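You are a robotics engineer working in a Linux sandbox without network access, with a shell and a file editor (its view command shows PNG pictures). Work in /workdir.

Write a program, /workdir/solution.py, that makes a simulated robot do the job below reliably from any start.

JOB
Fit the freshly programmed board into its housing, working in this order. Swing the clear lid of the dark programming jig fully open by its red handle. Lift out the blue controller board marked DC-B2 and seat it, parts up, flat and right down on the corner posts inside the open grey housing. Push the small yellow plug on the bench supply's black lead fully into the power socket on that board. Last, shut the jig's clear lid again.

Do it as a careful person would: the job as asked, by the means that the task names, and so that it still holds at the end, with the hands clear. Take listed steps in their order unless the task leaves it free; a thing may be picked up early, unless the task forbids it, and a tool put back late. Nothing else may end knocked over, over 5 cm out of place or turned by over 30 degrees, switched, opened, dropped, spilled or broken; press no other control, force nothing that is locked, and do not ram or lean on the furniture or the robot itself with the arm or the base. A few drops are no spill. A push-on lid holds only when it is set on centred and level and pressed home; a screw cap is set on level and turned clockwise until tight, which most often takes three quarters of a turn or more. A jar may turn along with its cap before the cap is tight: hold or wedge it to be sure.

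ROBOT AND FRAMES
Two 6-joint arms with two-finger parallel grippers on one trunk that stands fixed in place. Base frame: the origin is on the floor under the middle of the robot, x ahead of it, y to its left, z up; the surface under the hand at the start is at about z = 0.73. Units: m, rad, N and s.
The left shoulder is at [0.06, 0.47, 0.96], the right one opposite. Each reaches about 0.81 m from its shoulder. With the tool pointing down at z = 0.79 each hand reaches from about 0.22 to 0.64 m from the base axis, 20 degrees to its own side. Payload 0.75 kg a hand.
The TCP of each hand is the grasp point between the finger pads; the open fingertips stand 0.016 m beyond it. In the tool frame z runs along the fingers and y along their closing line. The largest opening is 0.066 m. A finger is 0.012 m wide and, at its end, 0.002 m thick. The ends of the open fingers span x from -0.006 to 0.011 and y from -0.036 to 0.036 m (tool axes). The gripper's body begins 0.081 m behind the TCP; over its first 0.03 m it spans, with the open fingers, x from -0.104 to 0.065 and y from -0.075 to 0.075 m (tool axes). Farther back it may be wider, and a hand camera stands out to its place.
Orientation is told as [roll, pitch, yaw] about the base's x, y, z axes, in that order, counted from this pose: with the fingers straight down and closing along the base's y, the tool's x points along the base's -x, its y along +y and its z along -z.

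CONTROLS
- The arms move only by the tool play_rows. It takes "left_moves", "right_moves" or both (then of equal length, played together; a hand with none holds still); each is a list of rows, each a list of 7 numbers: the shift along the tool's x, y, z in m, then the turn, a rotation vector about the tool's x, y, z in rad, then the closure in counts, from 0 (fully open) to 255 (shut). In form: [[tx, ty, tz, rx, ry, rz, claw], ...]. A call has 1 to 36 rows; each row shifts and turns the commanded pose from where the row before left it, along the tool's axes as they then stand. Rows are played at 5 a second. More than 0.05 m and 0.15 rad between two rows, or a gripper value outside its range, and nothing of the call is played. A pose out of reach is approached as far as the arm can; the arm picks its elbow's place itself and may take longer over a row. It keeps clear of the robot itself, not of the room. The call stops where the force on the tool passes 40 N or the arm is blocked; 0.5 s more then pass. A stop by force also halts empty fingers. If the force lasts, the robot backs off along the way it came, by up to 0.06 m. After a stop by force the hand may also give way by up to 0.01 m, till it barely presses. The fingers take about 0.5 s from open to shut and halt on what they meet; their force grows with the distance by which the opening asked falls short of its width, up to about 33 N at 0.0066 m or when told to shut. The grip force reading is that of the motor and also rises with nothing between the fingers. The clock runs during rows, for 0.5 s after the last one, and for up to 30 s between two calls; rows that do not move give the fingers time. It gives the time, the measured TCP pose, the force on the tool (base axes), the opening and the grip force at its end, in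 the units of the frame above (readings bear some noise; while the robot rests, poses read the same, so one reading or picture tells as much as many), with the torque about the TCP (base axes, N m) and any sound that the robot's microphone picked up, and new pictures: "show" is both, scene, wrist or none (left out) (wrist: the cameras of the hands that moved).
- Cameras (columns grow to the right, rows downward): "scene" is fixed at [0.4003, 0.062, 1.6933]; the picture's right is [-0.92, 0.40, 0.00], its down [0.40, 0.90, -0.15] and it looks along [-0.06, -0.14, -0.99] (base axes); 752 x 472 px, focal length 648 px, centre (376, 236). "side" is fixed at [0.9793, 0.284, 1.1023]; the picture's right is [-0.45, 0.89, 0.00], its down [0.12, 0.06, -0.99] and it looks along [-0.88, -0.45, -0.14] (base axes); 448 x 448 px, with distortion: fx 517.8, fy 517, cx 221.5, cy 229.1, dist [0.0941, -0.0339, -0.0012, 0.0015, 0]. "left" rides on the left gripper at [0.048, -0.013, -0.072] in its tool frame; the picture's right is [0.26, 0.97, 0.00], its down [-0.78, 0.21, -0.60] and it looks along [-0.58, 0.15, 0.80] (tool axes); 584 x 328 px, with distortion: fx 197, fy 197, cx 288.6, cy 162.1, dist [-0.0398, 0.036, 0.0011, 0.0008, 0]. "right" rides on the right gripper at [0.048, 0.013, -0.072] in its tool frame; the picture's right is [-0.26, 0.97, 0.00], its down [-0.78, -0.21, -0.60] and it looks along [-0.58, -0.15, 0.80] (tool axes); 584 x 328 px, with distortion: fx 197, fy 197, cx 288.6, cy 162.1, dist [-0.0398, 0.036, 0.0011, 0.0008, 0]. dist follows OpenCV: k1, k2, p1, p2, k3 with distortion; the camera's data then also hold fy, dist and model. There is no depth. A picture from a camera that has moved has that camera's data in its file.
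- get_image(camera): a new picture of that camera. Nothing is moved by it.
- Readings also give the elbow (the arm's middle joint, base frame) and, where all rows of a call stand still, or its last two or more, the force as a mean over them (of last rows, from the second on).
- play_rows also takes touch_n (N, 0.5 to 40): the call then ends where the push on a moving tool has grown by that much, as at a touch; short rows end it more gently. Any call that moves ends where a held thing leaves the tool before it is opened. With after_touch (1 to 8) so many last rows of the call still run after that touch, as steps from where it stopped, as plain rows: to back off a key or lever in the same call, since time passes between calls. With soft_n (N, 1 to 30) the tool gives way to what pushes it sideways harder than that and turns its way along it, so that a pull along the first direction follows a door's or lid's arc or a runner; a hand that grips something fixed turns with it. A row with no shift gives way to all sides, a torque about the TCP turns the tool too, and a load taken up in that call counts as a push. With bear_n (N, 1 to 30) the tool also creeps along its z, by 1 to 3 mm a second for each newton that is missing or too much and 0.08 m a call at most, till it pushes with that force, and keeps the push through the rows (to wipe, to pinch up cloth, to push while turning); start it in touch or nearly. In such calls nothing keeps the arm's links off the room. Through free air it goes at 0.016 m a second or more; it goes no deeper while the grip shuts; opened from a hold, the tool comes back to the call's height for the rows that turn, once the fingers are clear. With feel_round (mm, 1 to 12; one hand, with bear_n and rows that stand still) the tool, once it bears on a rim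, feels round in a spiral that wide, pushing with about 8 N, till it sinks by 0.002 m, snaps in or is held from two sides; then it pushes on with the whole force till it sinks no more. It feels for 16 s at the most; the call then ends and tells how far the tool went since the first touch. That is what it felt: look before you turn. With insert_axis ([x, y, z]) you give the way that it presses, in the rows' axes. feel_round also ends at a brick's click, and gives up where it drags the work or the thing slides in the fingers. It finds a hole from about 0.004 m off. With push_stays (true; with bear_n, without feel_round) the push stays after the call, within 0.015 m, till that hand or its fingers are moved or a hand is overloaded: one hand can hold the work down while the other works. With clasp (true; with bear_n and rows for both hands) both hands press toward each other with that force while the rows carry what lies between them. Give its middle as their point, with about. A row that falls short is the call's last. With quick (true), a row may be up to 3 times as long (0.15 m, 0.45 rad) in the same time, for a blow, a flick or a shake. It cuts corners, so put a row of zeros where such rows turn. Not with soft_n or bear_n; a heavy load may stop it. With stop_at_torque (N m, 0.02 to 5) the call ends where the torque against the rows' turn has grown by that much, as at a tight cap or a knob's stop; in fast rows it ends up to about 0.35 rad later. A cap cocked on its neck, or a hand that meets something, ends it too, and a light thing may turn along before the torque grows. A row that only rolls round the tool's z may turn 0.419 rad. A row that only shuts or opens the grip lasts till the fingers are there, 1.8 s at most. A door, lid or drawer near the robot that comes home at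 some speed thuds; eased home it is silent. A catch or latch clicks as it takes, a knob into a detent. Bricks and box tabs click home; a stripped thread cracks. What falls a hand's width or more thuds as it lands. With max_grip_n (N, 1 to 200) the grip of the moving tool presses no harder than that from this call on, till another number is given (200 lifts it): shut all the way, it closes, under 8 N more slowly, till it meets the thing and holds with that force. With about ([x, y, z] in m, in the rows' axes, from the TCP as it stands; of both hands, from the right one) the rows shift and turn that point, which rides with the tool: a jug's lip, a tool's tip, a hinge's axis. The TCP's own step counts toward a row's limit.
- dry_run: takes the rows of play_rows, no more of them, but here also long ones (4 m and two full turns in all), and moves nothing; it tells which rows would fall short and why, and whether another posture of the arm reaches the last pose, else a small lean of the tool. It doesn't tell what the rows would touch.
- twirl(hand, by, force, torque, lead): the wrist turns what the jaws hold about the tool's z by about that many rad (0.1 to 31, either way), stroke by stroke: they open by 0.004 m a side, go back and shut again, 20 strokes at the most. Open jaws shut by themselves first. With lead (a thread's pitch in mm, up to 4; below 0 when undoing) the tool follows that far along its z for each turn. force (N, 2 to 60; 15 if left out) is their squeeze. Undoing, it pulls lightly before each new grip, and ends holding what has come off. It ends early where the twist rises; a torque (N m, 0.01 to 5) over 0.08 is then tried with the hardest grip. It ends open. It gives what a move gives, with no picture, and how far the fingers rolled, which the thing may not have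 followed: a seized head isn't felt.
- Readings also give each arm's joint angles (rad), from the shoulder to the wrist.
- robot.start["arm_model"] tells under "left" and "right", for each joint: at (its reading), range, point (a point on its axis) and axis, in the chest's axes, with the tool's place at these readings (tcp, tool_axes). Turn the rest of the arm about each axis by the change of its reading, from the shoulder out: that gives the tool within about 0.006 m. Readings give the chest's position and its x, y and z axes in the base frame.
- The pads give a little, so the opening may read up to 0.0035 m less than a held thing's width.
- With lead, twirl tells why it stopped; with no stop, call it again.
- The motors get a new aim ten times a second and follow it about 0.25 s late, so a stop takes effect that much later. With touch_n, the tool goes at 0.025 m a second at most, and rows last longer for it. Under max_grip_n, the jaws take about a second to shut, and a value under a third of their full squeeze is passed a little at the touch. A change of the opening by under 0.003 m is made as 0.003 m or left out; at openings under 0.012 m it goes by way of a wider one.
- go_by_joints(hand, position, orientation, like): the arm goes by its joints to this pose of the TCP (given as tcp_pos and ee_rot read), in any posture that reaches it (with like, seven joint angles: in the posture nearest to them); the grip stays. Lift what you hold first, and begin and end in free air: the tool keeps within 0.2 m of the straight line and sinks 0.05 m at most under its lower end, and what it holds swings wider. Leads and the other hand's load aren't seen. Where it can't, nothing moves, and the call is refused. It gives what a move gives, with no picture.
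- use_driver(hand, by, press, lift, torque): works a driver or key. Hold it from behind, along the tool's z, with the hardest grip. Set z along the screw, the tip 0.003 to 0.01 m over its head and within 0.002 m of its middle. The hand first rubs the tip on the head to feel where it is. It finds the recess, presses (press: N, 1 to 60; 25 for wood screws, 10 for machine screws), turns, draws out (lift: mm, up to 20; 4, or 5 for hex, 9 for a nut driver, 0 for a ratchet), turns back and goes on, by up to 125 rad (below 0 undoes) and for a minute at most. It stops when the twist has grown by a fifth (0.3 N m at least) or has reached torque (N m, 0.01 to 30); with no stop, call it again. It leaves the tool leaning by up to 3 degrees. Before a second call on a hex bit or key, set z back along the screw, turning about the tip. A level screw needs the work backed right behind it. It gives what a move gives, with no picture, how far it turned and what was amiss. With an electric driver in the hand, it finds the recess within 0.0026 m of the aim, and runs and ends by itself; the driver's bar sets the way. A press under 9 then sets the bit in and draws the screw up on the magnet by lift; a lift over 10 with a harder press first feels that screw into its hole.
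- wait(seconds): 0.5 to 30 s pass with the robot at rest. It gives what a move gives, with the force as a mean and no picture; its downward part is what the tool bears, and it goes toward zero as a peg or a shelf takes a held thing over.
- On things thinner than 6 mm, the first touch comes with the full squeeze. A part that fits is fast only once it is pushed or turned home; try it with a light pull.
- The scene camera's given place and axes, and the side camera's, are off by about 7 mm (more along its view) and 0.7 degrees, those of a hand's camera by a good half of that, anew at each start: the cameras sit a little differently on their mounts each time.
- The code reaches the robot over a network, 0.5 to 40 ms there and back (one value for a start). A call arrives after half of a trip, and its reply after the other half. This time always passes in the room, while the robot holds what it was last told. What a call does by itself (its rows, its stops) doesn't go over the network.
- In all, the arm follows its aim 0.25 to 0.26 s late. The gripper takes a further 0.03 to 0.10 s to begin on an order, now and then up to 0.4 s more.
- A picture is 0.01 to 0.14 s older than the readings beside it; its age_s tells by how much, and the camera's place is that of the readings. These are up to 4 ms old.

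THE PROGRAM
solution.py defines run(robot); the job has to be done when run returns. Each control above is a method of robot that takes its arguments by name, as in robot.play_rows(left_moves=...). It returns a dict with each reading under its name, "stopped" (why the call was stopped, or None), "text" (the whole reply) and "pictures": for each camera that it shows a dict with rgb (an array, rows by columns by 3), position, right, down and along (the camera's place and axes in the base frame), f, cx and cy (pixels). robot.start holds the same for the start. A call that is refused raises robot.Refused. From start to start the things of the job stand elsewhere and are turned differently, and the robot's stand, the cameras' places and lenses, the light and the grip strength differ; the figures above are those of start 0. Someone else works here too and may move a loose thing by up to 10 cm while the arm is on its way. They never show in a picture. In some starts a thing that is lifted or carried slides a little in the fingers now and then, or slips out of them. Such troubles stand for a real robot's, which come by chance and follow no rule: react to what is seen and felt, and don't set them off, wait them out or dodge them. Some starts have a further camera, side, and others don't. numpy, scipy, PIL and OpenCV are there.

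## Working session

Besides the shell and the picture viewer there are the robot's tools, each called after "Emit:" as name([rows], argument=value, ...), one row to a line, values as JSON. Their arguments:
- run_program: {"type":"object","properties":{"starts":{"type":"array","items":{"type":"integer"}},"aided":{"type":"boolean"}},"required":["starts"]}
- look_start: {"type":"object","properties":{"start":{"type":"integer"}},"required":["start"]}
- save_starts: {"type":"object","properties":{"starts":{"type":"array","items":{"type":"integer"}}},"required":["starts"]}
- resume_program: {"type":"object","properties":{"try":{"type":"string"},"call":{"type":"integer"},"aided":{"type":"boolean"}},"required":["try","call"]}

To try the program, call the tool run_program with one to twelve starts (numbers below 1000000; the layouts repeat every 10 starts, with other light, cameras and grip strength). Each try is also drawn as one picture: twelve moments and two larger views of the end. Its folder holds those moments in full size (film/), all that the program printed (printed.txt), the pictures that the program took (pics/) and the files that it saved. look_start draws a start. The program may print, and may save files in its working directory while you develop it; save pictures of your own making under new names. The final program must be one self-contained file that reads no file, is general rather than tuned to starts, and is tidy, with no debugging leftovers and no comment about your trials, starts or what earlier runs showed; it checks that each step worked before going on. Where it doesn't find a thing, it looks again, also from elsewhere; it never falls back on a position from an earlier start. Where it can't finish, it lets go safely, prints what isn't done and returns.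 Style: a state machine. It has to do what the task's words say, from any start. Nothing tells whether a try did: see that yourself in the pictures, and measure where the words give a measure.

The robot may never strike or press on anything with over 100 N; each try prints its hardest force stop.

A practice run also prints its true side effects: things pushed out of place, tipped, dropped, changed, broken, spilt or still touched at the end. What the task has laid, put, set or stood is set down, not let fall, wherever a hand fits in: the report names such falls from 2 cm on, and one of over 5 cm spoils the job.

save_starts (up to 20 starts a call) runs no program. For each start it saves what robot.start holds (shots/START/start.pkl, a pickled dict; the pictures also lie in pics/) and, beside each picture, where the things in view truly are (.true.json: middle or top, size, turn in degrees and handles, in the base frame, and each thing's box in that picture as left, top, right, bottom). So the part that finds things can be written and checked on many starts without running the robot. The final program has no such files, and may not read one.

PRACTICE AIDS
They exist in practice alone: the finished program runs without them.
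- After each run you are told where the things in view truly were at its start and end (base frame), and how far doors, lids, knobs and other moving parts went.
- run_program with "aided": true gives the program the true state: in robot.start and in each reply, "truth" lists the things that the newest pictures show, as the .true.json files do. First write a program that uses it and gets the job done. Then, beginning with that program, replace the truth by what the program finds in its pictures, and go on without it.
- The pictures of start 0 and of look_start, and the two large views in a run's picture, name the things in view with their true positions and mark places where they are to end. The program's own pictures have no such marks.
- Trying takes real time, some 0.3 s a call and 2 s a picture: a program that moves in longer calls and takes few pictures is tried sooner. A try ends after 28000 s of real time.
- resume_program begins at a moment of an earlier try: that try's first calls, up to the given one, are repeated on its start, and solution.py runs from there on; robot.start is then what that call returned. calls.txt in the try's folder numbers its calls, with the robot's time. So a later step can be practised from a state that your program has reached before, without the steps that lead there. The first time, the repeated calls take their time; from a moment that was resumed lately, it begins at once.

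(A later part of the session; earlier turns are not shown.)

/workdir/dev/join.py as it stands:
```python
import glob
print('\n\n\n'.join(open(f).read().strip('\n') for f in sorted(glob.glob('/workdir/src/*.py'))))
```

```bash
cd /workdir && cat src/50_job.py
```

```text
# ---------------------------------------------------------------- the bench

class Bench:
    """What is known of the things, and the looks and moves that all steps share."""

    # How far a thing may seem off its expected pose: shifts and turns along its own axes.
    AFAR = [0.02, 0.02, 0.008, 0.012, 0.012, 0.1]
    LOOSE = [0.02, 0.02, 0.02, 0.17, 0.17, 0.1]
    ROUGH = [0.02, 0.02, 0.02, 0.07, 0.07, 0.07]
    FINE = [0.01, 0.01, 0.004, 0.02, 0.02, 0.04]

    def __init__(self, robot):
        self.robot = robot
        left, right = self.hands = Hand(robot, "left"), Hand(robot, "right")
        left.other, right.other = right, left
        self.jig = self.housing = self.board = self.plug = None
        self.lid, self.repeats, self.random = 0.0, 0, np.random.default_rng(0)
        self.shapes = {"shut jig": jig_shape(True), "jig": jig_shape(False), "handle": HandleShape(),
                       "loaded jig": jig_shape(False).add(board_shape(), NEST), "plug": PlugShape(),
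                       "empty housing": housing_shape(True), "housing": housing_shape(False),
                       "board": board_shape(), "seated board": seated_shape()}

    def crowding(self, T, points, margin=0.006):
        """How deep these points of the tool come into the bench, the jig or the housing."""
        points = carry(T, points)
        depth = TABLE + margin - points[:, 2].min()
        lid = None if self.jig is None else lid_pose(self.jig, self.lid)
        for frame, boxes in ((self.jig, JIG_SOLIDS), (lid, LID_SOLIDS), (self.housing, WALLS)):
            if frame is not None:
                local, (low, high) = carry(inverse(frame), points)[:, None], np.moveaxis(boxes, 2, 0)
                depth = max(depth, np.minimum(local - low, high - local).min(2).max() + margin)
        return max(depth, 0.0)

    def awkwardness(self, hand, poses, opening=0.026):
        points = np.vstack([GRIPPER_CLOUD, finger_cloud([opening])])
        return hand.chain.strain(poses) + 600 * max(self.crowding(T, points) for T in poses)

    def closeness(self, poses):
        """Grows as the gripper's body passes near to the jig or its open lid."""
        return 100 * max(self.crowding(T, GRIPPER_CLOUD, 0.03) for T in poses)

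    def easiest(self, choices, trouble):
        """The best of (dislike, choice) pairs, with each one's trouble added; a repeated step varies its choice."""
        best, least = None, 60.0
        choices = [(dislike + self.random.uniform(0, self.repeats), choice) for dislike, choice in choices]
        for dislike, choice in sorted(choices, key=lambda pair: pair[0]):
            if dislike < least and (total := dislike + trouble(*choice)) < least:
                best, least = choice, total
        return best

    def travel(self, hand, T):
        """Goes to a pose, straight if that way is free, else over the things."""
        points = np.vstack([GRIPPER_CLOUD, finger_cloud([hand.opening])])
        allowed = max(self.crowding(end, points, 0.025) for end in (hand.pose, T))
        for height in TABLE + np.array([0, 0.16, 0.24, 0.33]):
            path = hand.line([[*end[:2, 3], max(height, end[2, 3])] for end in (hand.pose, T)] + [T], 0.03)
            if max(self.crowding(step, points, 0.025) for step in path) <= allowed + 0.001:
                break
        return hand.follow(path)

    def park(self, *hands):
        for hand in hands:
            side = np.sign(hand.chain.shoulder[1])
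            rest = tool([0.31, 0.36 * side, TABLE + 0.34], -25 * side, 0)
            for _ in range(3):
                if np.linalg.norm(hand.place - rest[:3, 3]) > 0.04:
                    self.travel(hand, rest)
            hand.grip(hand.WIDEST)

    def withdraw(self, hand, opening=0.026):
        """Lets go and draws the fingers back along themselves."""
        hand.relax()
        hand.grip(opening)
        back = unit(0.3 * UP - hand.pose[:3, 2])
        hand.follow([shifted(hand.pose, way * back) for way in (0.006, 0.014, 0.024, 0.036, 0.05, 0.07)])

    def overviews(self):
        """Pictures of the bench: the scene camera's first, then those of the empty hands from several places."""
        empty = [hand for hand in self.hands if not hand.holds]
        self.park(*empty)
        yield View(self.robot.get_image(camera="scene")["pictures"]["scene"])
        for hand in empty:
            side = np.sign(hand.chain.shoulder[1])
            for x, y, heading in ((0.27, 0.28, 0), (0.42, 0.25, -10), (0.27, 0.08, 0), (0.42, 0.08, -30)):
                self.travel(hand, tool([x, y * side, TABLE + 0.34], heading * side, 10))
                yield hand.view()
            self.park(hand)

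    def look_for(self, name, last, turns, least):
        """Looks over the bench for a thing that stands on it. Returns the view and the pose seen."""
        guess, reach = (level([0.45, 0, TABLE], 0), 0.35) if last is None else (last, 0.13)
        for view in self.overviews():
            spread = self.AFAR if view.pose[2, 3] > TABLE + 0.6 else self.ROUGH
            seen = find(view, self.shapes[name], guess, reach, turns, spread, least)
            if seen is not None:
                return view, seen
        return None, None

    def find_jig(self):
        """Finds the jig and the angle of its lid."""
        if self.jig is None:
            view, seen = self.look_for("shut jig", None, np.arange(0, 360, 7.5), 0.44)
        else:
            view, seen = self.look_for("jig", self.jig, np.arange(-45, 46, 7.5), 0.45)
        if seen is None:
            return False
        self.jig = level([*seen[:2, 3], TABLE], yaw_of(seen))
        angles = np.arange(0, LID_OPEN + 6.0)
        best, redness = reddest(view, np.array([carry(lid_pose(seen, a), HANDLE + ARCH) for a in angles]))
        self.lid = 0.0 if angles[best] < 25 else min(angles[best], LID_OPEN)
        return redness > 0.15

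    def find_housing(self, name):
        _, seen = self.look_for(name, self.housing, np.arange(0, 180, 7.5), 0.6)
        if seen is not None:
            like = yaw_of(self.jig if self.housing is None else self.housing)
            self.housing = level([*seen[:2, 3], TABLE], like + wrap(2 * (yaw_of(seen) - like)) / 2)
        return seen is not None

    def sight(self, hand, view, name, known, spread, reach=0.05, least=0.55):
        """Finds a level thing from near by and corrects the hand's pose by it."""
        seen = find(view, self.shapes[name], known, reach, (-14, -7, 0, 7, 14), spread, least)
        return None if seen is None else hand.agree(view, seen, known)


# ---------------------------------------------------------------- the job

class Job(Bench):
    """The state machine: each state is a method that returns the name of the next."""

    STEPS = ["open the jig's lid", "seat the board in the housing", "plug the supply lead in", "shut the jig's lid"]
    MOST_VISITS = 14
    HOLD_DOWN = 8.0

    def __init__(self, robot):
        super().__init__(robot)
        self.done, self.visits = 0, Counter()
        self.hand = self.held = self.source = self.pinched = self.plugged = self.pressed = None
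        self.not_plugs, self.overview, self.lead, self.around = [], None, None, None

    def run(self, state="start"):
        while state:
            self.repeats = np.clip(self.visits[state] - 1, 0, 4)
            self.visits[state] += 1
            if self.visits[state] > self.MOST_VISITS:
                state = "give_up"
            try:
                state = getattr(self, state)()
            except self.robot.Refused:
                state = None if state == "give_up" else "give_up"

    @property
    def taken(self):
        """The hand's pose with what it holds back in the place that it came from."""
        return self.source @ inverse(self.held)

    def start(self):
        for hand in self.hands:
            hand.calibrate(self.robot.start["pictures"][hand.name])
        return "survey"

    def survey(self):
        return "open_lid" if self.find_jig() and self.find_housing("empty housing") else "survey"

    # The lid

    def handle_grip(self, angle, side, lean):
        """The fingers lean along the handle's bar and partly turn with the lid.

        They lean more as the lid goes back: the friction of an arm that stretches far reads as a hard push.
        """
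        place = carry(lid_pose(self.jig, angle), HANDLE - 0.016 * side * EX)
        heading = yaw_of(self.jig) / DEG + 90 * (1 - side)
        return tool(place, heading, lean + 0.33 * max(angle - 47, 0), 0.6 * side * angle)

    def sight_handle(self, hand, reach):
        view, known = hand.view(), offset(lid_pose(self.jig, self.lid), HANDLE)
        steps = np.linspace(-reach, reach, 25)
        shifts = grid(steps, steps, [0]) @ view.pose[:3, :3].T
        best, _ = reddest(view, carry(known, ARCH) + shifts[:, None])
        seen, match = track([view], self.shapes["handle"], shifted(known, shifts[best]),
                            [0.01, 0.01, 0.01, 0.02, 0.02, 0.04], (12, 8, 6, 4, 3, 2))
        if match < 0.45:
            return False
        jig = offset(hand.agree(view, seen, known), -HANDLE) @ inverse(lid_pose(np.eye(4), self.lid))
        self.jig = level([*jig[:2, 3], TABLE], yaw_of(jig))
        return True

    def choose_handle_grip(self):
        """The hand, the end of the bar that it comes from and its lean, or None."""
        return self.easiest(
            [(0.04 * abs(lean - 52), (hand, side, lean))
             for hand in self.hands for side in (1, -1) for lean in range(16, 59, 3)],
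            lambda hand, *grip: hand.chain.strain([self.handle_grip(a, *grip) for a in (0, 20, 47, LID_OPEN)], 0.525))

    def grip_handle(self, hand, *grip):
        def back(away):
            T = self.handle_grip(self.lid, *grip)
            return shifted(T, away * unit(lid_pose(self.jig, self.lid)[:3, 2] - 2 * T[:3, 2]))

        self.travel(hand, back(0.1))
        hand.grip(0.034)
        for reach, away in ((0.05, 0.05), (0.025, 0.025), (0.012, 0.0)):
            if not self.sight_handle(hand, reach):
                return False
            hand.settle(back(away), 0.002 + 0.05 * away, 3)
        hand.grip(0)
        return hand.holds

    def hold_jig_down(self, hand, side):
        """The jig stands loose and its catch can lift it: shut fingers reach under the lid and press on its top.

        The hand has its camera on top, so that it sees the jig in the posture in which it goes in.
        """
        def touch(heading, lean, height, away=0.0):
            T = self.jig @ tool([0.025 * side, 0.065, JIG_TOP + height], heading, -lean)
            return offset(T, (0.001, 0, -0.015 - away))

        choice = self.easiest(
            [(0.1 * abs(lean - 57) + 0.02 * abs(turned - 25), (90 - side * turned, lean))
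             for turned in range(-40, 41, 5) for lean in (51, 54, 57, 60)],
            lambda *choice: self.awkwardness(hand, [touch(*choice, 0.005), touch(*choice, 0.07, 0.06)], 0))
        if choice is None:
            return True
        for height, away, spread in ((0.07, 0.06, self.ROUGH), (0.012, 0.045, self.FINE)):
            self.travel(hand, touch(*choice, height, away))
            jig = self.sight(hand, hand.view(), "shut jig" if self.lid == 0 else "jig", self.jig, spread, least=0.45)
            if jig is None:
                return False
            self.jig = jig
            hand.grip(0)
        if not hand.settle(touch(*choice, 0.007, 0.006), 0.002):
            self.withdraw(hand, 0)
            return False
        hand.move(touch(*choice, -0.004), 0.003, force=-1.0 * UP)
        self.pressed = hand.pose
        hand.press(self.pressed, self.HOLD_DOWN)
        return True

    def swing_lid(self, end, hand, side, lean):
        """Leads the handle along its arc, in short steps from wherever it has got to."""
        def bearing():
            _, y, z = carry(inverse(self.jig), hand.place) - HINGE
            return np.arctan2(z, y) / DEG

        def turned(angle):
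            motion = swing(carry(self.jig, HINGE), self.jig[:3, 0] * angle * DEG)
            return pose(self.handle_grip(self.lid + angle, side, lean)[:3, :3], carry(motion, hand.place))

        zero, way, start = bearing() - self.lid, np.sign(end - LID_OPEN / 2), hand.pose
        for force in np.arange(4, 21, 1.5):
            if way > 0 and self.lid < 4.5 and hand.holds:
                hand.follow([start], force * UP, fine=True)
                self.lid = bearing() - zero
        for _ in range(16):
            step = np.clip(way * (end - self.lid) - 3, 5, 16)
            along = unit(turned(way * (step + 1))[:3, 3] - turned(way * step)[:3, 3])
            unstopped = hand.follow([turned(way * a) for a in np.linspace(0, step, 2 + int(step / 2.1))[1:]], along)
            if not unstopped:
                lean = min(lean + 3, 58)
                if self.pressed is not None:
                    hand.other.press(self.pressed, self.HOLD_DOWN)
            before, self.lid = self.lid, bearing() - zero
            stalled = unstopped and way * (self.lid - before) < 1 and abs(end - self.lid) < 10
            if stalled or way * (self.lid - end) > 6 or not hand.holds:
                break

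    def open_lid(self):
        choice = self.choose_handle_grip()
        if choice is None:
            return "give_up"
        hand, side, _ = choice
        if not self.hold_jig_down(hand.other, side):
            return "check_open"
        if self.grip_handle(*choice):
            self.swing_lid(LID_OPEN, *choice)
        self.withdraw(hand, 0.034)
        self.withdraw(hand.other, 0)
        self.pressed = None
        return "check_open"

    def check_open(self):
        if not self.find_jig():
            return "check_open"
        if self.lid < LID_OPEN - 4:
            return "open_lid"
        self.done = max(self.done, 1)
        self.board = shifted(self.jig, UP * NEST)
        return "take_board" if self.find_housing("empty housing") else "give_up"

    def shut_lid(self):
        if not self.find_jig():
            return "shut_lid"
        choice = self.choose_handle_grip()
        if choice is None:
            return "give_up"
        hand = choice[0]
        hand.heard = ""
        if self.grip_handle(*choice):
            self.swing_lid(0, *choice)
        lowered, down = hand.holds and self.lid < 10, hand.pose
        for force in (4, 8, 12, 16, 20):
            if lowered and "click" not in hand.heard:
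                hand.press(down, force)
        self.withdraw(hand, 0.034)
        return "check_shut" if lowered else "shut_lid"

    def check_shut(self):
        if not self.find_jig():
            return "check_shut"
        if self.lid > 0:
            return "shut_lid"
        self.done = 4
        return "finish"

    # The board

    @staticmethod
    def socket_grip(board, heading, lean):
        """The board is wider than the gripper opens, so it is taken by its socket."""
        sin, cos = np.sin(lean * DEG), np.cos(lean * DEG)
        back = (0.0035 * cos - 0.0125 * sin) * turn(UP * heading * DEG)[:, 0]
< truncated lines 323-471 >
... hand.place[2])))
        hand.move(pose(above[:3, :3], [*above[:2, 3], hand.place[2]]))
        return "seat_board" if not hand.holds or self.find_housing("empty housing") else "put_board_back"

    def put_back(self):
        """Sets what the hand holds down where it was taken from."""
        hand = self.hand
        if hand is not None and hand.holds:
            high = max(self.taken[2, 3] + 0.03, hand.place[2] + 0.03)
            for T in (hand.pose, self.taken):
                hand.move(shifted(T, UP * (high - T[2, 3])))
            hand.settle(shifted(self.taken, UP * 0.012), 0.002)
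            hand.move(shifted(self.taken, -UP * 0.002), 0.003, force=-0.5 * UP)
        if hand is not None:
            self.withdraw(hand)

    def put_board_back(self):
        self.put_back()
        return "find_board"

    def look_down(self, hand, heading):
        """A picture of the housing from above."""
        self.travel(hand, offset(tool(carry(self.housing, UP * 0.115), heading, 18), (0.035, 0, 0)))
        hand.grip(hand.WIDEST)
        return hand.view()

    def inspect_board(self, hand, view):
        """Finds housing and board in one picture. Returns how far the board's corners are off their seat."""
        housing = self.sight(hand, view, "housing", self.housing, self.ROUGH)
        if housing is None:
            return None
        self.housing = housing
        board = find(view, self.shapes["seated board"], self.seat(), 0.03, (-10, 0, 10),
                     [0.01, 0.01, 0.006, 0.08, 0.08, 0.1], 0.5)
        if board is None:
            return None
        self.board = board
        return carry(inverse(self.seat()) @ board, BOARD_CORNERS) - BOARD_CORNERS

    @staticmethod
    def sits_home(offs):
        off = np.mean(offs, 0)
        return off[:, 2].max() < 0.0039 and abs(off[:, :2]).max() < 0.004

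    def check_board(self):
        hand = self.hand
        offs = [self.inspect_board(hand, self.look_down(hand, hand.heading + turned)) for turned in (0, 25)]
        offs = [off for off in offs if off is not None]
        if not offs:
            return "check_board" if self.visits["check_board"] % 2 and self.find_housing("housing") else "find_board"
        if not self.sits_home(offs):
            return "take_board"
        self.done = max(self.done, 2)
        return "find_plug"

    # The plug

    @staticmethod
    def plug_grip(plug, heading, lean, high, away=0.0):
        return offset(plug @ tool(UP * high, heading, lean), (-0.002, 0, -0.008 - away))

    def radial(self, hand, place):
        x, y = (place - hand.chain.shoulder)[:2]
        return np.arctan2(y, x) / DEG

    def find_plug(self):
        def possible(spot):
            x, y, _ = carry(inverse(self.jig), spot)
            return (max(abs(x), abs(y)) > 0.112 and np.linalg.norm(spot - self.housing[:3, 3]) < 0.45
                    and all(np.linalg.norm(spot - other) > 0.02 for other in self.not_plugs))

        for view in self.overviews():
            spots = [spot for spot in yellow_spots(view, TABLE + 0.018) if possible(spot)]
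            if spots:
                spot = min(spots, key=lambda spot: np.linalg.norm(spot - self.housing[:3, 3]))
                self.plug, self.overview = resting_plugs(spot)[0], (view, spot)
                return "study_plug"
        self.not_plugs = []
        return "find_plug"

    def fit_plug(self, view, guesses):
        standing, lying = [0.02, 0.02, 0.002, 0.03, 0.03, 0.001], [0.002, 0.02, 0.02, 0.3, 0.1, 0.001]
        return max((track([view], self.shapes["plug"], T, standing if stands(T) else lying, (10, 6, 4, 3, 2))
                    for T in guesses), key=lambda fit: fit[1])

    def sight_plug(self, hand, view, reach, least):
        """Finds the plug from near by, standing or lying; a clear sight of it also corrects the hand's height."""
        place = self.plug[:3, 3]
        spots = [spot for spot in yellow_spots(view, place[2]) if np.linalg.norm(spot - place) < reach]
        seen, match = self.fit_plug(view, [self.plug] + [pose(self.plug[:3, :3], spot) for spot in spots])
        if spots and not (stands(seen) and match > 0.8):
            others = [pose(T[:3, :3], view.slide(spot, T[2, 3])) for spot in spots for T in resting_plugs(spot)]
            if (other := self.fit_plug(view, others))[1] > match + 0.05 + 0.1 * stands(seen):
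                seen, match = other
        if match < least:
            return False
        rest = resting_plugs(seen[:3, 3])[0 if stands(seen) else 1]
        rise = 0.4 * (match > 0.8) * (rest[2, 3] - seen[2, 3])
        hand.shift, view.pose = hand.shift + UP * rise, shifted(view.pose, UP * rise)
        self.plug = pose((rest if stands(seen) else seen)[:3, :3], view.slide(seen[:3, 3] + UP * rise, rest[2, 3]))
        return True

    def study_plug(self):
        """Looks at the plug from two sides for the run of its lead and for what else stands near."""
        def trouble(hover):
            return self.awkwardness(hand, [hover], hand.WIDEST) + self.closeness([hover])

        overview, spot = self.overview
        hand = self.hand = min(self.hands, key=lambda hand: np.linalg.norm(spot - hand.chain.shoulder))
        self.park(hand.other)
        radial, looks = self.radial(hand, spot), []
        self.sight(hand, self.look_down(hand, radial), "housing", self.housing, self.ROUGH)
        for turned in (30, -35, 60, 0):
            away, reach = (0.08, 0.04) if looks else (0.11, 0.13)
            hovers = [offset(tool(self.plug[:3, 3], radial + turned, lean), -away * UP) for lean in range(10, 46, 7)]
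            self.travel(hand, min(hovers, key=trouble))
            if self.sight_plug(hand, view := hand.view(), reach, 0.5):
                looks.append(darkness(view, self.plug[:3, 3]))
            if len(looks) == 2:
                break
        if not looks:
            self.not_plugs.append(spot)
            return "find_plug"
        if np.linalg.norm(self.plug[:3, 3] - spot) < 0.035:
            looks.append(darkness(overview, overview.slide(spot, self.plug[2, 3] - 0.002)))
        if not stands(self.plug):
            return "find_plug"
        self.lead = trace_line(looks, TAIL, UP, no_room_for_lead)
        around = FOOT + grid(*[np.arange(-0.06, 0.06, 0.003)] * 2, np.arange(0.009, 0.045, 0.003))
        self.around = around[np.min([look(around) for look in looks], 0) > 0.3]
        return "take_plug"

    def take_plug(self):
        def dislike(opening, heading, lean, high):
            """A finger that brushes the lead on its way in pulls the plug over; one that shuts on it traps it."""
            grip = inverse(self.plug_grip(np.eye(4), heading, lean, high))
            lead, around = carry(grip, self.lead), carry(grip, self.around)
            return ((max(0.009 - finger_gap(lead, opening, opening).min(), 0) / 0.0025) ** 2
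                    + (max(0.008 - finger_gap(lead, opening, 0.019).min(), 0) / 0.0025) ** 2
                    + 0.03 * np.sum(finger_gap(around, opening, opening) < 0.002)
                    + 0.002 * (lean - 14) ** 2 + 0.004 * abs(heading) + 30 * abs(opening - 0.028) + 150 * high)

        @cache
        def trouble(heading, lean):
            poses = [self.plug_grip(self.plug, heading, lean, 0, away) for away in (0, 0.075)]
            return self.awkwardness(hand, poses, 0.035) + self.closeness(poses)

        hand, studied = self.hand, self.plug[:3, 3]
        choices = grid((0.022, 0.028, 0.035, 0.044), self.radial(hand, studied) + np.arange(-120, 121, 5),
                       range(6, 37, 6), (0, 0.0025, 0.005))
        choice = self.easiest([(dislike(*choice), tuple(choice)) for choice in choices],
                              lambda _, heading, lean, high: trouble(heading, lean))
        if choice is None:
            return "give_up"
        opening, *grip = choice
        hand.grip(opening)
        self.travel(hand, self.plug_grip(self.plug, *grip, 0.075))
        for away in (0.075, 0.045, 0.022, 0.0):
            hand.settle(self.plug_grip(self.plug, *grip, away), 0.001 + 0.05 * away)
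            seen = self.sight_plug(hand, hand.view(), 0.04 + away, 0.3)
            if not (seen and stands(self.plug) and np.linalg.norm(self.plug[:3, 3] - studied) < 0.035):
                self.withdraw(hand, opening)
                return "find_plug"
        self.source = self.plug @ level(np.zeros(3), grip[0] * DEG)
        self.held = offset(inverse(hand.pose) @ self.source, DRAWN_IN)
        self.held[1, 3] = 0
        self.pinched, hand.heard = self.held, ""
        hand.grip(0)
        if hand.holds:
            hand.move(shifted(hand.pose, UP * 0.055), 0.01)
        return "aim_plug"

    def watch_plug(self, view):
        """Sees how the plug has slid or tipped in the fingers, and marks what it hides."""
        def fit(held, pinched):
            return track([view], self.shapes["plug"], at @ held, [0.002, 0.001, 0.0005, 0.03, 0.06, 0.001],
                         (12, 8, 6, 4, 3, 2), at @ pinched)

        at = self.hand.pose
        seen, match = fit(self.held, self.pinched)
        if match < 0.33:
            guesses = [self.pinched @ pose(turn(EY * tipped * DEG), UP * slid)
                       for slid in (-0.004, 0, 0.004, 0.008) for tipped in (-15, 0, 15)]
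            if (other := max((fit(guess, guess) for guess in guesses), key=lambda fit: fit[1]))[1] > 0.55:
                seen, match = other
                self.pinched = inverse(at) @ seen
        if match > 0.3:
            self.held = inverse(at) @ seen
        view.cover(carry(at @ self.held, self.shapes["plug"].skin))

    def over_socket(self, height, heading):
        return level(carry(self.seat(), SOCKET) - FOOT + UP * height, heading * DEG) @ inverse(self.held)

    def aim_plug(self):
        def trouble(heading):
            ends = [self.over_socket(height, heading) for height in (0.035, 0)]
            return self.awkwardness(hand, ends) + self.closeness(ends) + 2 * self.closeness(hand.line(ends[:1], 0.02))

        hand = self.hand
        if not hand.holds:
            self.withdraw(hand)
            return "find_plug"
        if "snap" in hand.heard:
            return "reseat_by_plug"
        choice = self.easiest([(0.006 * abs(heading - hand.heading) + 0.004 * abs(heading), (heading,))
                               for heading in range(-130, 131, 10)], trouble)
        if choice is None:
            return "give_up"
        for height in (0.035, 0.015, 0.008):
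            hand.settle(self.over_socket(height, *choice), 0.0006 + 0.08 * height)
            if not hand.holds or "snap" in hand.heard:
                return "aim_plug"
            self.watch_plug(view := hand.view())
            seen = self.sight(hand, view, "seated board", self.seat(), self.ROUGH if height > 0.03 else self.FINE,
                              least=0.5)
            if seen is None:
                return "refind_socket"
            self.housing = shifted(seen, -UP * SEAT)
        if not hand.settle(self.over_socket(0.006, *choice), 0.0007):
            return "aim_plug"
        hand.move(self.over_socket(-0.005, *choice), 0.002, force=-0.5 * UP)
        return "feel_socket"

    def feel_socket(self):
        """The camera tells the line on which the plug's foot lies; the height of the touch tells where on it."""
        hand = self.hand
        foot, socket = carry(hand.pose @ self.held, FOOT), carry(self.seat(), SOCKET)
        sight = foot - carry(hand.pose, hand.mount[:3, 3])
        slide = sight / sight[2] * np.clip(socket[2] + TOUCH_GAP - foot[2], -0.004, 0.004)
        self.held = self.pinched = shifted(self.held, slide @ hand.pose[:3, :3])
        if "snap" in hand.heard or np.linalg.norm((foot + slide - socket)[:2]) < 0.003 + 0.0005 * self.repeats:
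            return "push_plug"
        hand.move(shifted(hand.pose, UP * 0.02), 0.005)
        return "aim_plug"

    def refind_socket(self):
        hand, above = self.hand, shifted(self.taken, UP * 0.06)
        hand.move(shifted(hand.pose, UP * max(0, above[2, 3] - hand.place[2])))
        hand.move(above)
        if hand.holds and not (self.visits["refind_socket"] % 3 and self.find_housing("housing")):
            return "put_plug_back"
        return "aim_plug"

    def push_plug(self):
        """Pushes harder and harder till the plug snaps in, steering against any drift of the loose housing."""
        hand, touch, steer = self.hand, self.hand.pose, np.zeros(3)
        outward = unit((hand.place - hand.chain.shoulder) * [1, 1, 0])
        for force in np.arange(4, min(14 + 4 * self.visits["push_plug"], 27), 2.0):
            if "snap" in hand.heard or not hand.holds or np.linalg.norm(hand.place - touch[:3, 3]) > 0.007:
                break
            steer -= 500 * (hand.place - touch[:3, 3]) * [1, 1, 0]
            if not hand.follow([shifted(touch, -0.001 * UP)] * 2, force * (0.1 * outward - UP) + steer):
                break
        hand.relax()
        if "snap" in hand.heard:
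            self.plugged = inverse(self.seat()) @ touch
            self.withdraw(hand)
            return "check_plug"
        hand.move(shifted(hand.pose, UP * 0.02), 0.005)
        return "aim_plug" if self.visits["push_plug"] % 4 else "put_plug_back"

    def reseat_by_plug(self):
        """The plug has snapped in only as the hand drew back, so the board now hangs on it."""
        hand = self.hand
        home = shifted(hand.pose, carry(self.seat(), SOCKET) - carry(hand.pose @ self.held, FOOT))
        self.plugged = inverse(self.seat()) @ home
        self.source, self.held = self.seat(), inverse(self.plugged)
        return "seat_board"

    def put_plug_back(self):
        self.put_back()
        return "check_board"

    def check_plug(self):
        """The plug has to stand in the socket, and the board still has to lie right down."""
        hand, offs, gaps = self.hand, [], []
        for turned in (0, 30):
            view = self.look_down(hand, self.radial(hand, self.housing[:3, 3]) - turned)
            if (off := self.inspect_board(hand, view)) is not None:
                home = offset(self.board, SOCKET - FOOT)
                seen, match = track([view], self.shapes["plug"], home, [0.004, 0.004, 0.002, 0.1, 0.1, 0.001])
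                offs.append(off)
                gaps.append(np.linalg.norm(seen[:3, 3] - home[:3, 3]) if match > 0.4 else 1.0)
        if not offs:
            return "check_plug" if self.find_housing("housing") else "give_up"
        if min(gaps) > 0.005:
            self.plugged = None
            return "find_plug"
        if not self.sits_home(offs):
            return "take_board"
        self.done = 3
        return "shut_lid"

    # The end

    def give_up(self):
        print("Not done:", "; ".join(self.STEPS[self.done:]))
        self.put_back()
        return "finish"

    def finish(self):
        self.park(*self.hands)
        return None


def run(robot):
    Job(robot).run()
```

```bash
cd /workdir && sed -n 320,475p src/50_job.py
```

```text
        """The board is wider than the gripper opens, so it is taken by its socket."""
        sin, cos = np.sin(lean * DEG), np.cos(lean * DEG)
        back = (0.0035 * cos - 0.0125 * sin) * turn(UP * heading * DEG)[:, 0]
        return board @ tool(SOCKET * [1, 1, 0] + back + UP * (0.016 * cos + 0.008 * sin + 0.0015), heading, lean)

    def seat(self, turned=False):
        return self.housing @ level(UP * SEAT, np.pi * turned)

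    def resting_place(self, view, place):
        """A picture from afar tells little of a thing's height, so it is taken to lie on top of what stands there."""
        for frame, size, height in ((self.jig, 0.115, NEST), (self.housing, 0.085, RIM)):
            top = view.slide(place, TABLE + height)
            if abs(carry(inverse(frame), top)[:2]).max() < size:
                return top
        return view.slide(place, TABLE + 0.002)

    def find_board(self):
        """Looks for a board that is not where it was expected."""
        if not self.find_jig():
            return "find_board"
        for view in self.overviews():
            for height in (RIM, NEST, 0.002):
                guess = level([*self.housing[:2, 3], TABLE + height], yaw_of(self.housing))
                seen = find(view, self.shapes["board"], guess, 0.3, np.arange(0, 360, 10), self.LOOSE, 0.55)
                if seen is not None:
                    self.board = level(self.resting_place(view, seen[:3, 3]), yaw_of(seen))
                    return "take_board"
        return "give_up"

    def take_board(self):
        def trouble(hand, heading, lean, turned):
            ends = [self.socket_grip(T, heading, lean) for T in (self.board, self.seat(turned))]
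            return self.awkwardness(hand, ends + [shifted(ends[1], UP * 0.11)])

        if self.plugged is not None:
            self.travel(self.hand, offset(self.board @ self.plugged, (0, 0, -0.09)))
            return self.grip_board(self.hand, self.plugged) if self.spot_board(self.hand) else "find_board"
        choice = self.easiest(
            [(0.04 * abs(lean - 27) + blind + 0.5 * turned, (hand, heading, lean, turned))
             for heading, blind in ((-90, 0), (90, 1), (0, 3), (180, 3))
             for hand in self.hands for lean in range(3, 46, 6) for turned in (0, 1)], trouble)
        if choice is None:
            return "give_up"
        hand, heading, lean, turned = choice
        self.housing = self.seat(turned) @ level(-UP * SEAT, 0)
        foreseen = trouble(hand, heading, lean, 0)
        self.park(hand.other)
        self.travel(hand, shifted(offset(self.socket_grip(self.board, heading, lean / 2), (0.03, 0, 0)), UP * 0.08))
        if not self.spot_board(hand):
            return "find_board"
        if trouble(hand, heading, lean, 0) > foreseen + 3:
            return "take_board"
        return self.grip_board(hand, self.socket_grip(np.eye(4), heading, lean))

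    def board_shape_at(self, board):
        """In the housing, the walls hide some of the board."""
        inside = (abs(carry(inverse(self.seat()), board[:3, 3])) < 0.018).all()
        return self.shapes["seated board" if inside else "board"]

    def spot_board(self, hand):
        """Finds the board from above, however it lies, and corrects the hand's pose by what it lies on."""
        view, in_jig = hand.view(), inverse(self.jig) @ self.board
        if np.linalg.norm(in_jig[:3, 3] - UP * NEST) < 0.02:
            if (jig := self.sight(hand, view, "loaded jig", self.jig, self.ROUGH)) is not None:
                self.jig, self.board = jig, jig @ in_jig
        seen = find(view, self.board_shape_at(self.board), self.board, 0.05, (-10, 0, 10), self.LOOSE,
                    0.68 - 0.04 * self.repeats, askew(self.board))
        if seen is None:
            return False
        from_hand = inverse(hand.pose) @ seen
        if np.linalg.norm(seen[:3, 3] - self.housing[:3, 3]) < 0.08:
            view.cover(carry(seen, BOARD_HULL))
            if (housing := self.sight(hand, view, "housing", self.housing, self.ROUGH, least=0.7)) is not None:
                self.housing = housing
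        self.board = hand.pose @ from_hand
        return True

    def grip_board(self, hand, grip):
        """Closes in on a grip, which is given in the board's frame, and lifts the board."""
        hand.grip(0.025)
        for height in (0.035, 0.014, 0.0, 0.0):
            there = hand.settle(shifted(self.board @ grip, UP * height), 0.0012 + 0.06 * height)
            seen = find(hand.view(), self.board_shape_at(self.board), self.board, 0.02, (-10, 0, 10), self.FINE, 0.5)
            if seen is None or not there:
                self.withdraw(hand)
                return "find_board"
            self.board = seen
        self.hand, self.source, self.held = hand, self.board, inverse(hand.pose) @ self.board
        hand.grip(0)
        if hand.holds:
            hand.move(shifted(hand.pose, UP * 0.03), 0.006)
        return "seat_board"

    def watch_board(self, view):
        """Sees how the board sits in the fingers now, and marks what it hides."""
        expected = self.hand.pose @ self.held
        for spread, reaches in (([0.001] * 3 + [0.03] * 3, (6, 4, 3, 2)),
                                ([0.005] * 3 + [0.2] * 3, (30, 20, 14, 10, 6, 4, 3, 2))):
            seen, match = track([view], self.board_shape_at(expected), expected, spread, reaches)
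            if match > 0.55:
                self.held = inverse(self.hand.pose) @ seen
                view.cover(carry(seen, BOARD_HULL))
                return True
        return False

    def lookout(self, view, height):
        """The board's pose at a height over its seat that lets the camera see most of the housing."""
        def merit(board):
            T = board @ inverse(self.held)
            seen = self.shapes["empty housing"].visible(view, inverse(T @ self.hand.mount) @ self.housing)
            return len(seen) - 5000 * self.crowding(board, BOARD_CORNERS) - 10 * self.awkwardness(self.hand, [T])

        steps = np.array([-1, 0, 1]) * (height - 0.028) * (0.9 + 0.25 * self.repeats)
        return max((offset(self.seat(), step) for step in grid(steps, steps, [height])), key=merit)

    def seat_board(self):
        hand = self.hand
        if not hand.holds:
            self.withdraw(hand)
            return "find_board"
        if not self.watch_board(view := hand.view()):
            return "put_board_back"
        board, spread = hand.pose @ self.held, self.ROUGH
        high = max(board[2, 3], TABLE + SEAT + 0.05)
        for T in (board, self.lookout(view, 0.07)):
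            if hand.holds:
                hand.move(shifted(T, UP * (high - T[2, 3])) @ inverse(self.held))
        for height in (0.07, 0.045, 0.028, 0.011, 0.008):
            if hand.holds:
                board = self.lookout(view, height) if height > 0.03 else shifted(self.seat(), UP * height)
                hand.settle(board @ inverse(self.held), 0.0005 + 0.05 * height)
            if not hand.holds:
                return "seat_board"
            if not self.watch_board(view := hand.view()):
                return "put_board_back"
            seen = self.sight(hand, view, "empty housing", self.housing, spread, 0.01 + 0.6 * height, 0.6)
            if seen is not None:
                self.housing, spread = seen, self.FINE
            elif spread is self.ROUGH:
                return "refind_housing"
        hand.settle(shifted(self.seat(), UP * 0.008) @ inverse(self.held), 0.0008)
        down = shifted(self.seat(), -UP * 0.002) @ inverse(self.held)
        hand.move(down, 0.003, force=-0.5 * UP)
        if hand.place[2] - down[2, 3] > 0.0055 + 0.001 * self.repeats:
            return "seat_board"
        self.withdraw(hand, 0.025)
        return "check_board" if self.plugged is None else "check_plug"

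    def refind_housing(self):
        """Holds the board over the place that it came from, where it hides the housing least."""
        hand, above = self.hand, shifted(self.taken, UP * 0.03)
        hand.move(shifted(hand.pose, UP * max(0.03, above[2, 3] - hand.place[2])))
        hand.move(pose(above[:3, :3], [*above[:2, 3], hand.place[2]]))
        return "seat_board" if not hand.holds or self.find_housing("empty housing") else "put_board_back"

    def put_back(self):
```

```bash
cd /workdir && for s in 503 504 506 509; do echo "== $s"; ls runs/045_start$s/pics | grep png | tr '\n' ' ' | sed 's/.png//g'; echo; done; cat dev/mont.py; cat dev/build.sh
```

```text
== 503
000_left 000_right 000_scene 000_side 004_scene 005_scene 008_left 011_left 019_right 021_right 024_right 060_scene 061_scene 063_left 069_left 072_left 076_left 078_left 082_left 087_left 091_left 093_left 097_left 099_left 112_left 115_left 117_scene 119_right 121_right 124_right 127_right 131_right 133_right 135_right 141_scene 143_right 145_right 148_right 151_right 153_right 156_right 158_right 163_scene 165_right 167_right 170_right 173_right 175_right 177_right 180_right 185_right 187_right 190_right 205_right 207_right 209_scene 212_right 214_right 216_right 235_scene 
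== 504
000_left 000_right 000_scene 000_side 004_scene 005_scene 008_left 011_left 019_right 022_right 024_right 059_scene 060_scene 062_left 068_left 070_left 073_left 075_left 079_left 084_left 086_left 090_left 093_left 100_left 107_left 115_left 121_left 124_left 127_left 131_left 142_left 144_left 147_scene 149_right 151_right 154_right 157_right 160_right 163_right 165_right 171_right 174_right 176_right 197_right 199_right 202_scene 205_right 207_right 209_right 228_scene 
== 506
000_left 000_right 000_scene 000_side 004_scene 005_scene 008_left 011_left 022_right 025_right 027_right 065_scene 066_scene 069_left 074_left 079_left 082_left 085_left 088_left 093_left 095_left 098_left 101_left 107_left 115_left 119_left 121_left 124_left 126_left 131_left 138_left 141_left 144_right 148_right 150_right 152_right 156_right 159_right 163_right 166_right 168_right 170_right 173_right 182_right 184_right 187_scene 189_right 191_right 193_right 197_right 199_right 201_right 203_right 208_right 210_right 212_right 228_right 230_right 233_right 244_right 247_right 249_scene 252_right 254_right 256_right 276_scene 
== 509
000_left 000_right 000_scene 000_side 004_scene 005_scene 008_left 011_left 019_right 022_right 024_right 061_scene 062_scene 064_left 071_left 073_left 076_left 077_left 080_left 085_left 087_left 090_left 096_left 102_left 109_left 114_left 116_left 119_left 121_left 124_left 135_left 137_left 139_scene 141_right 143_right 146_right 149_right 151_right 153_right 156_right 160_right 162_right 167_right 184_right 186_right 188_scene 191_right 193_right 195_right 214_scene 
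import sys
from PIL import Image, ImageDraw
out=sys.argv[1]; cols=int(sys.argv[2]); sc=float(sys.argv[3]); fs=sys.argv[4:]
ims=[Image.open(f).convert('RGB') for f in fs]
ims=[i.resize((int(i.width*sc),int(i.height*sc)),Image.LANCZOS) for i in ims]
hm=sorted(i.height for i in ims)[len(ims)//2]; ims=[i if i.height<=hm else i.resize((i.width*hm//i.height,hm),Image.LANCZOS) for i in ims]
w=max(i.width for i in ims); h=max(i.height for i in ims)
W=Image.new('RGB',(w*cols,h*((len(ims)+cols-1)//cols)))
for k,i in enumerate(ims):
    if "/ov/" not in fs[k]: ImageDraw.Draw(i).text((3,3),fs[k][-28:],fill=(255,255,0))
    W.paste(i,((k%cols)*w,(k//cols)*h))
W.save(out)
#!/bin/bash
# build.sh final | build.sh '{"stop":..., "resume":...}'
cd /workdir
if [ "$1" = final ]; then python3 dev/join.py > solution.py; else
cat src/*.py dev/exp.py dev/tail.py > solution.py
python3 - "$1" <<'P'
import json,sys
c=dict(log=True,states="start survey open_lid check_open find_board take_board seat_board refind_housing put_board_back check_board find_plug study_plug reseat_by_plug put_plug_back take_plug aim_plug feel_socket refind_socket push_plug check_plug shut_lid check_shut finish give_up exp exp2".split()); c.update(json.loads(sys.argv[1] or '{}')); json.dump(c,open('dev/cfg.json','w'))
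P
fi
python3 -m py_compile solution.py
```

View /workdir/runs/045_start506/film.png

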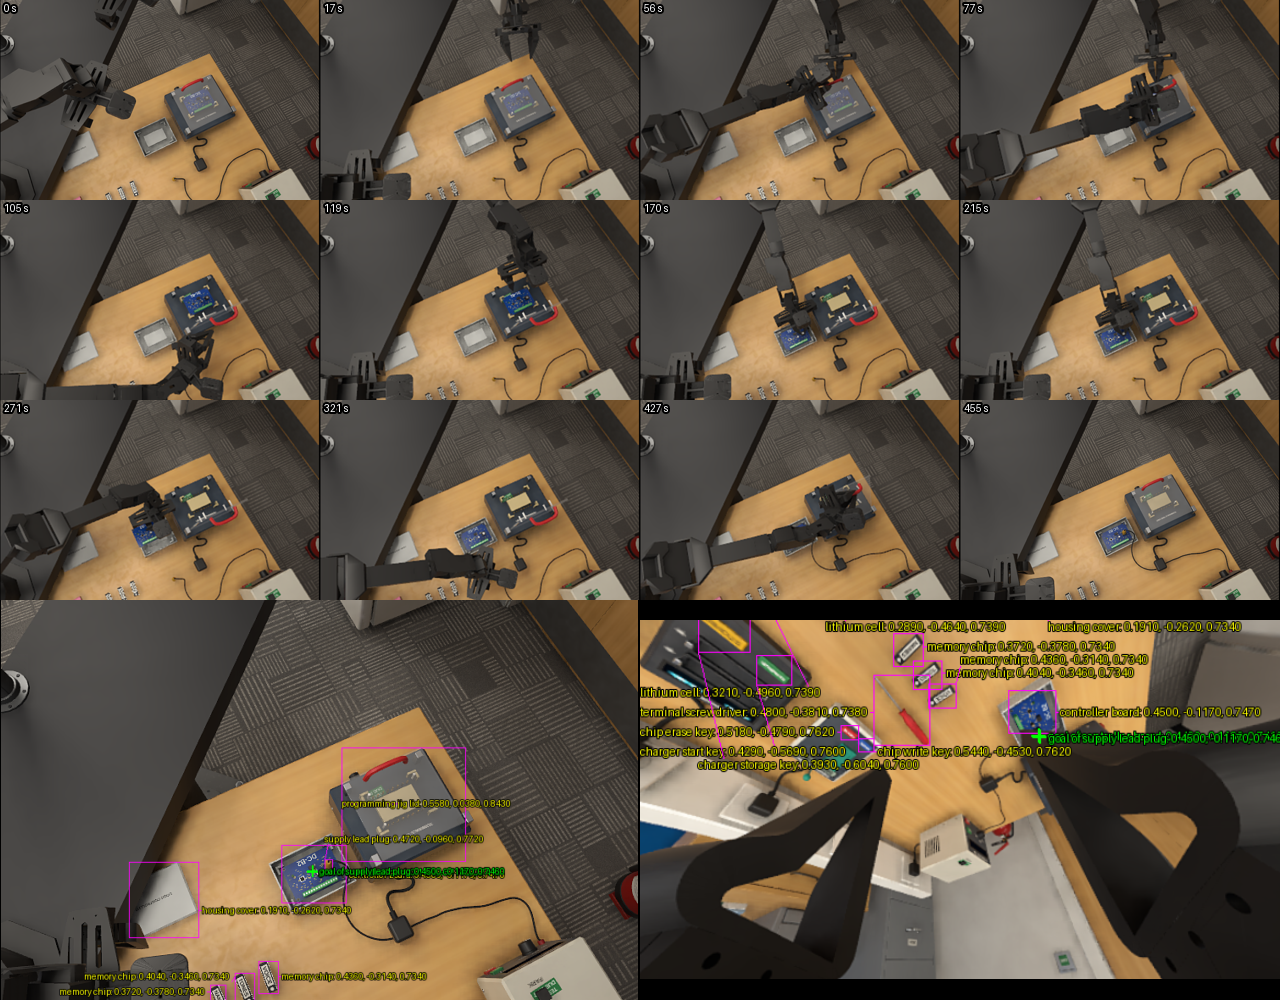

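View /workdir/runs/045_start503/film.png

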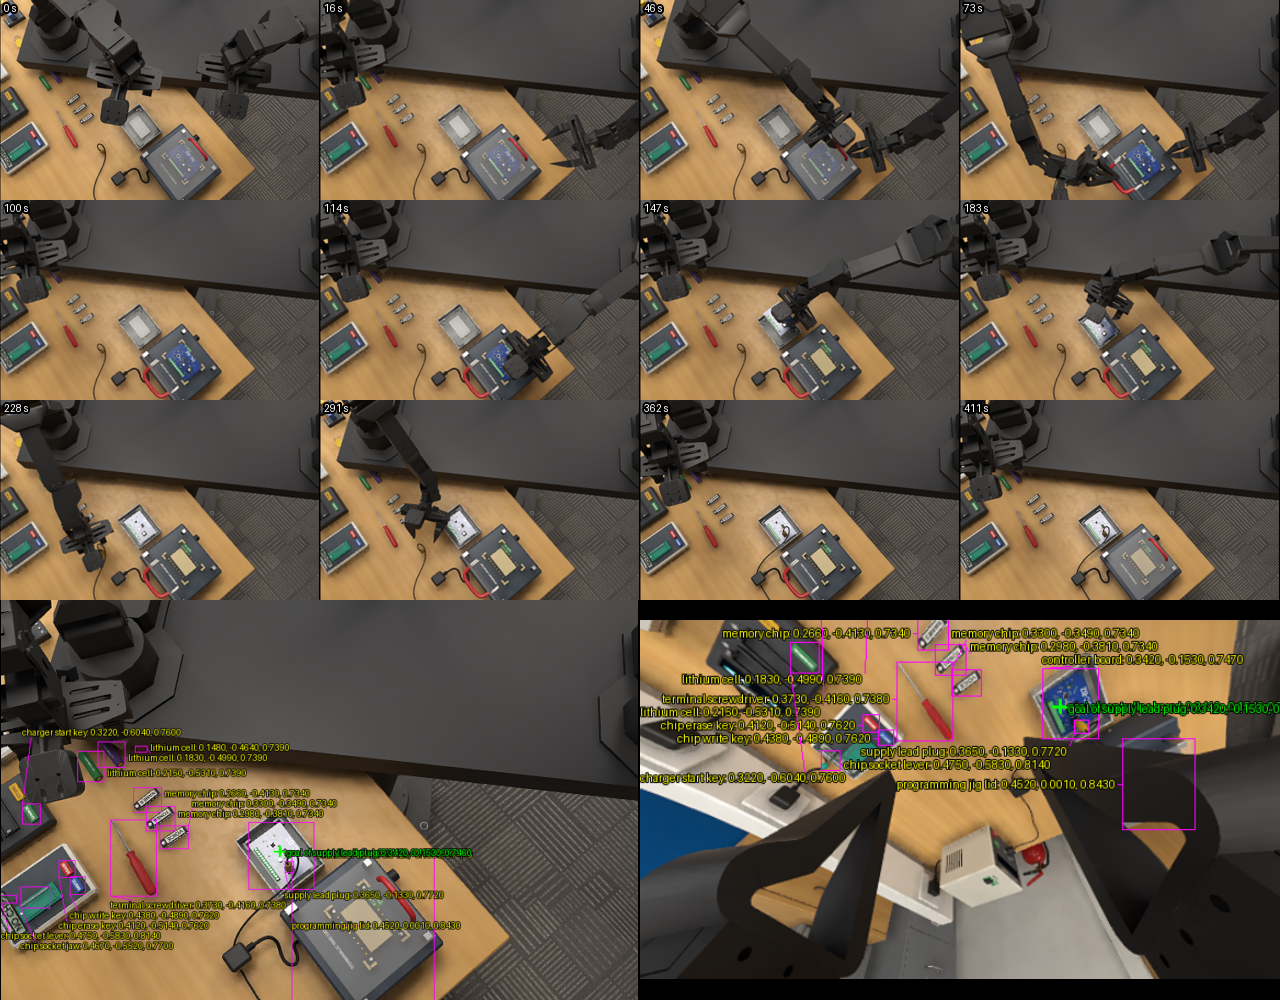

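```bash
cd /workdir && P=runs/045_start503/pics; python3 dev/mont.py view/a.png 3 0.9 $P/124_right.png $P/133_right.png $P/135_right.png $P/141_scene.png $P/143_right.png $P/145_right.png $P/156_right.png $P/158_right.png $P/163_scene.png $P/167_right.png $P/180_right.png $P/185_right.png; sed -n 128,200p runs/045_start503/calls.txt | tr '\n' ';'; P=runs/045_start506/pics; python3 dev/mont.py view/b.png 3 0.9 $P/085_left.png $P/098_left.png $P/107_left.png $P/115_left.png $P/126_left.png $P/131_left.png $P/138_left.png $P/141_left.png $P/144_right.png $P/159_right.png $P/173_right.png $P/182_right.png
```

```text
128 267.1 s get_image;129 268.3 s play_rows;130 270.6 s play_rows;131 273.8 s play_rows;132 275.5 s play_rows;133 275.5 s get_image;134 278.9 s play_rows;135 278.9 s get_image;136 283.3 s play_rows;137 283.3 s get_image;138 291.0 s play_rows;139 291.0 s get_image;140 293.6 s play_rows;141 299.1 s play_rows;142 299.1 s get_image;143 302.5 s play_rows;144 302.6 s get_image;145 305.8 s play_rows;146 305.8 s get_image;147 309.0 s play_rows;148 309.0 s get_image;149 311.0 s play_rows;150 313.4 s play_rows;151 319.1 s play_rows;152 321.8 s play_rows;153 321.8 s get_image;154 324.8 s play_rows;155 324.8 s get_image;156 327.6 s play_rows;157 327.6 s get_image;158 330.4 s play_rows;159 333.1 s play_rows;160 335.9 s play_rows;161 338.6 s play_rows;162 340.7 s play_rows;163 342.3 s play_rows;164 343.8 s play_rows;165 344.7 s play_rows;166 345.6 s play_rows;167 347.4 s play_rows;168 349.7 s play_rows;169 353.6 s play_rows;170 355.4 s play_rows;171 355.4 s get_image;172 358.4 s play_rows;173 358.4 s get_image;174 361.8 s play_rows;175 361.9 s get_image;176 366.4 s play_rows;177 368.3 s play_rows;178 368.3 s get_image;179 371.5 s play_rows;180 371.5 s get_image;181 374.5 s play_rows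;182 374.5 s get_image;183 377.5 s play_rows;184 379.6 s play_rows;185 382.3 s play_rows;186 385.1 s play_rows;187 387.8 s play_rows;188 390.6 s play_rows;189 393.3 s play_rows;190 395.6 s play_rows;191 397.4 s play_rows;192 399.1 s play_rows;193 400.8 s play_rows;194 401.7 s play_rows;195 403.4 s play_rows;196 405.8 s play_rows;197 409.7 s play_rows;198 411.5 s play_rows;199 411.5 s get_image;
```

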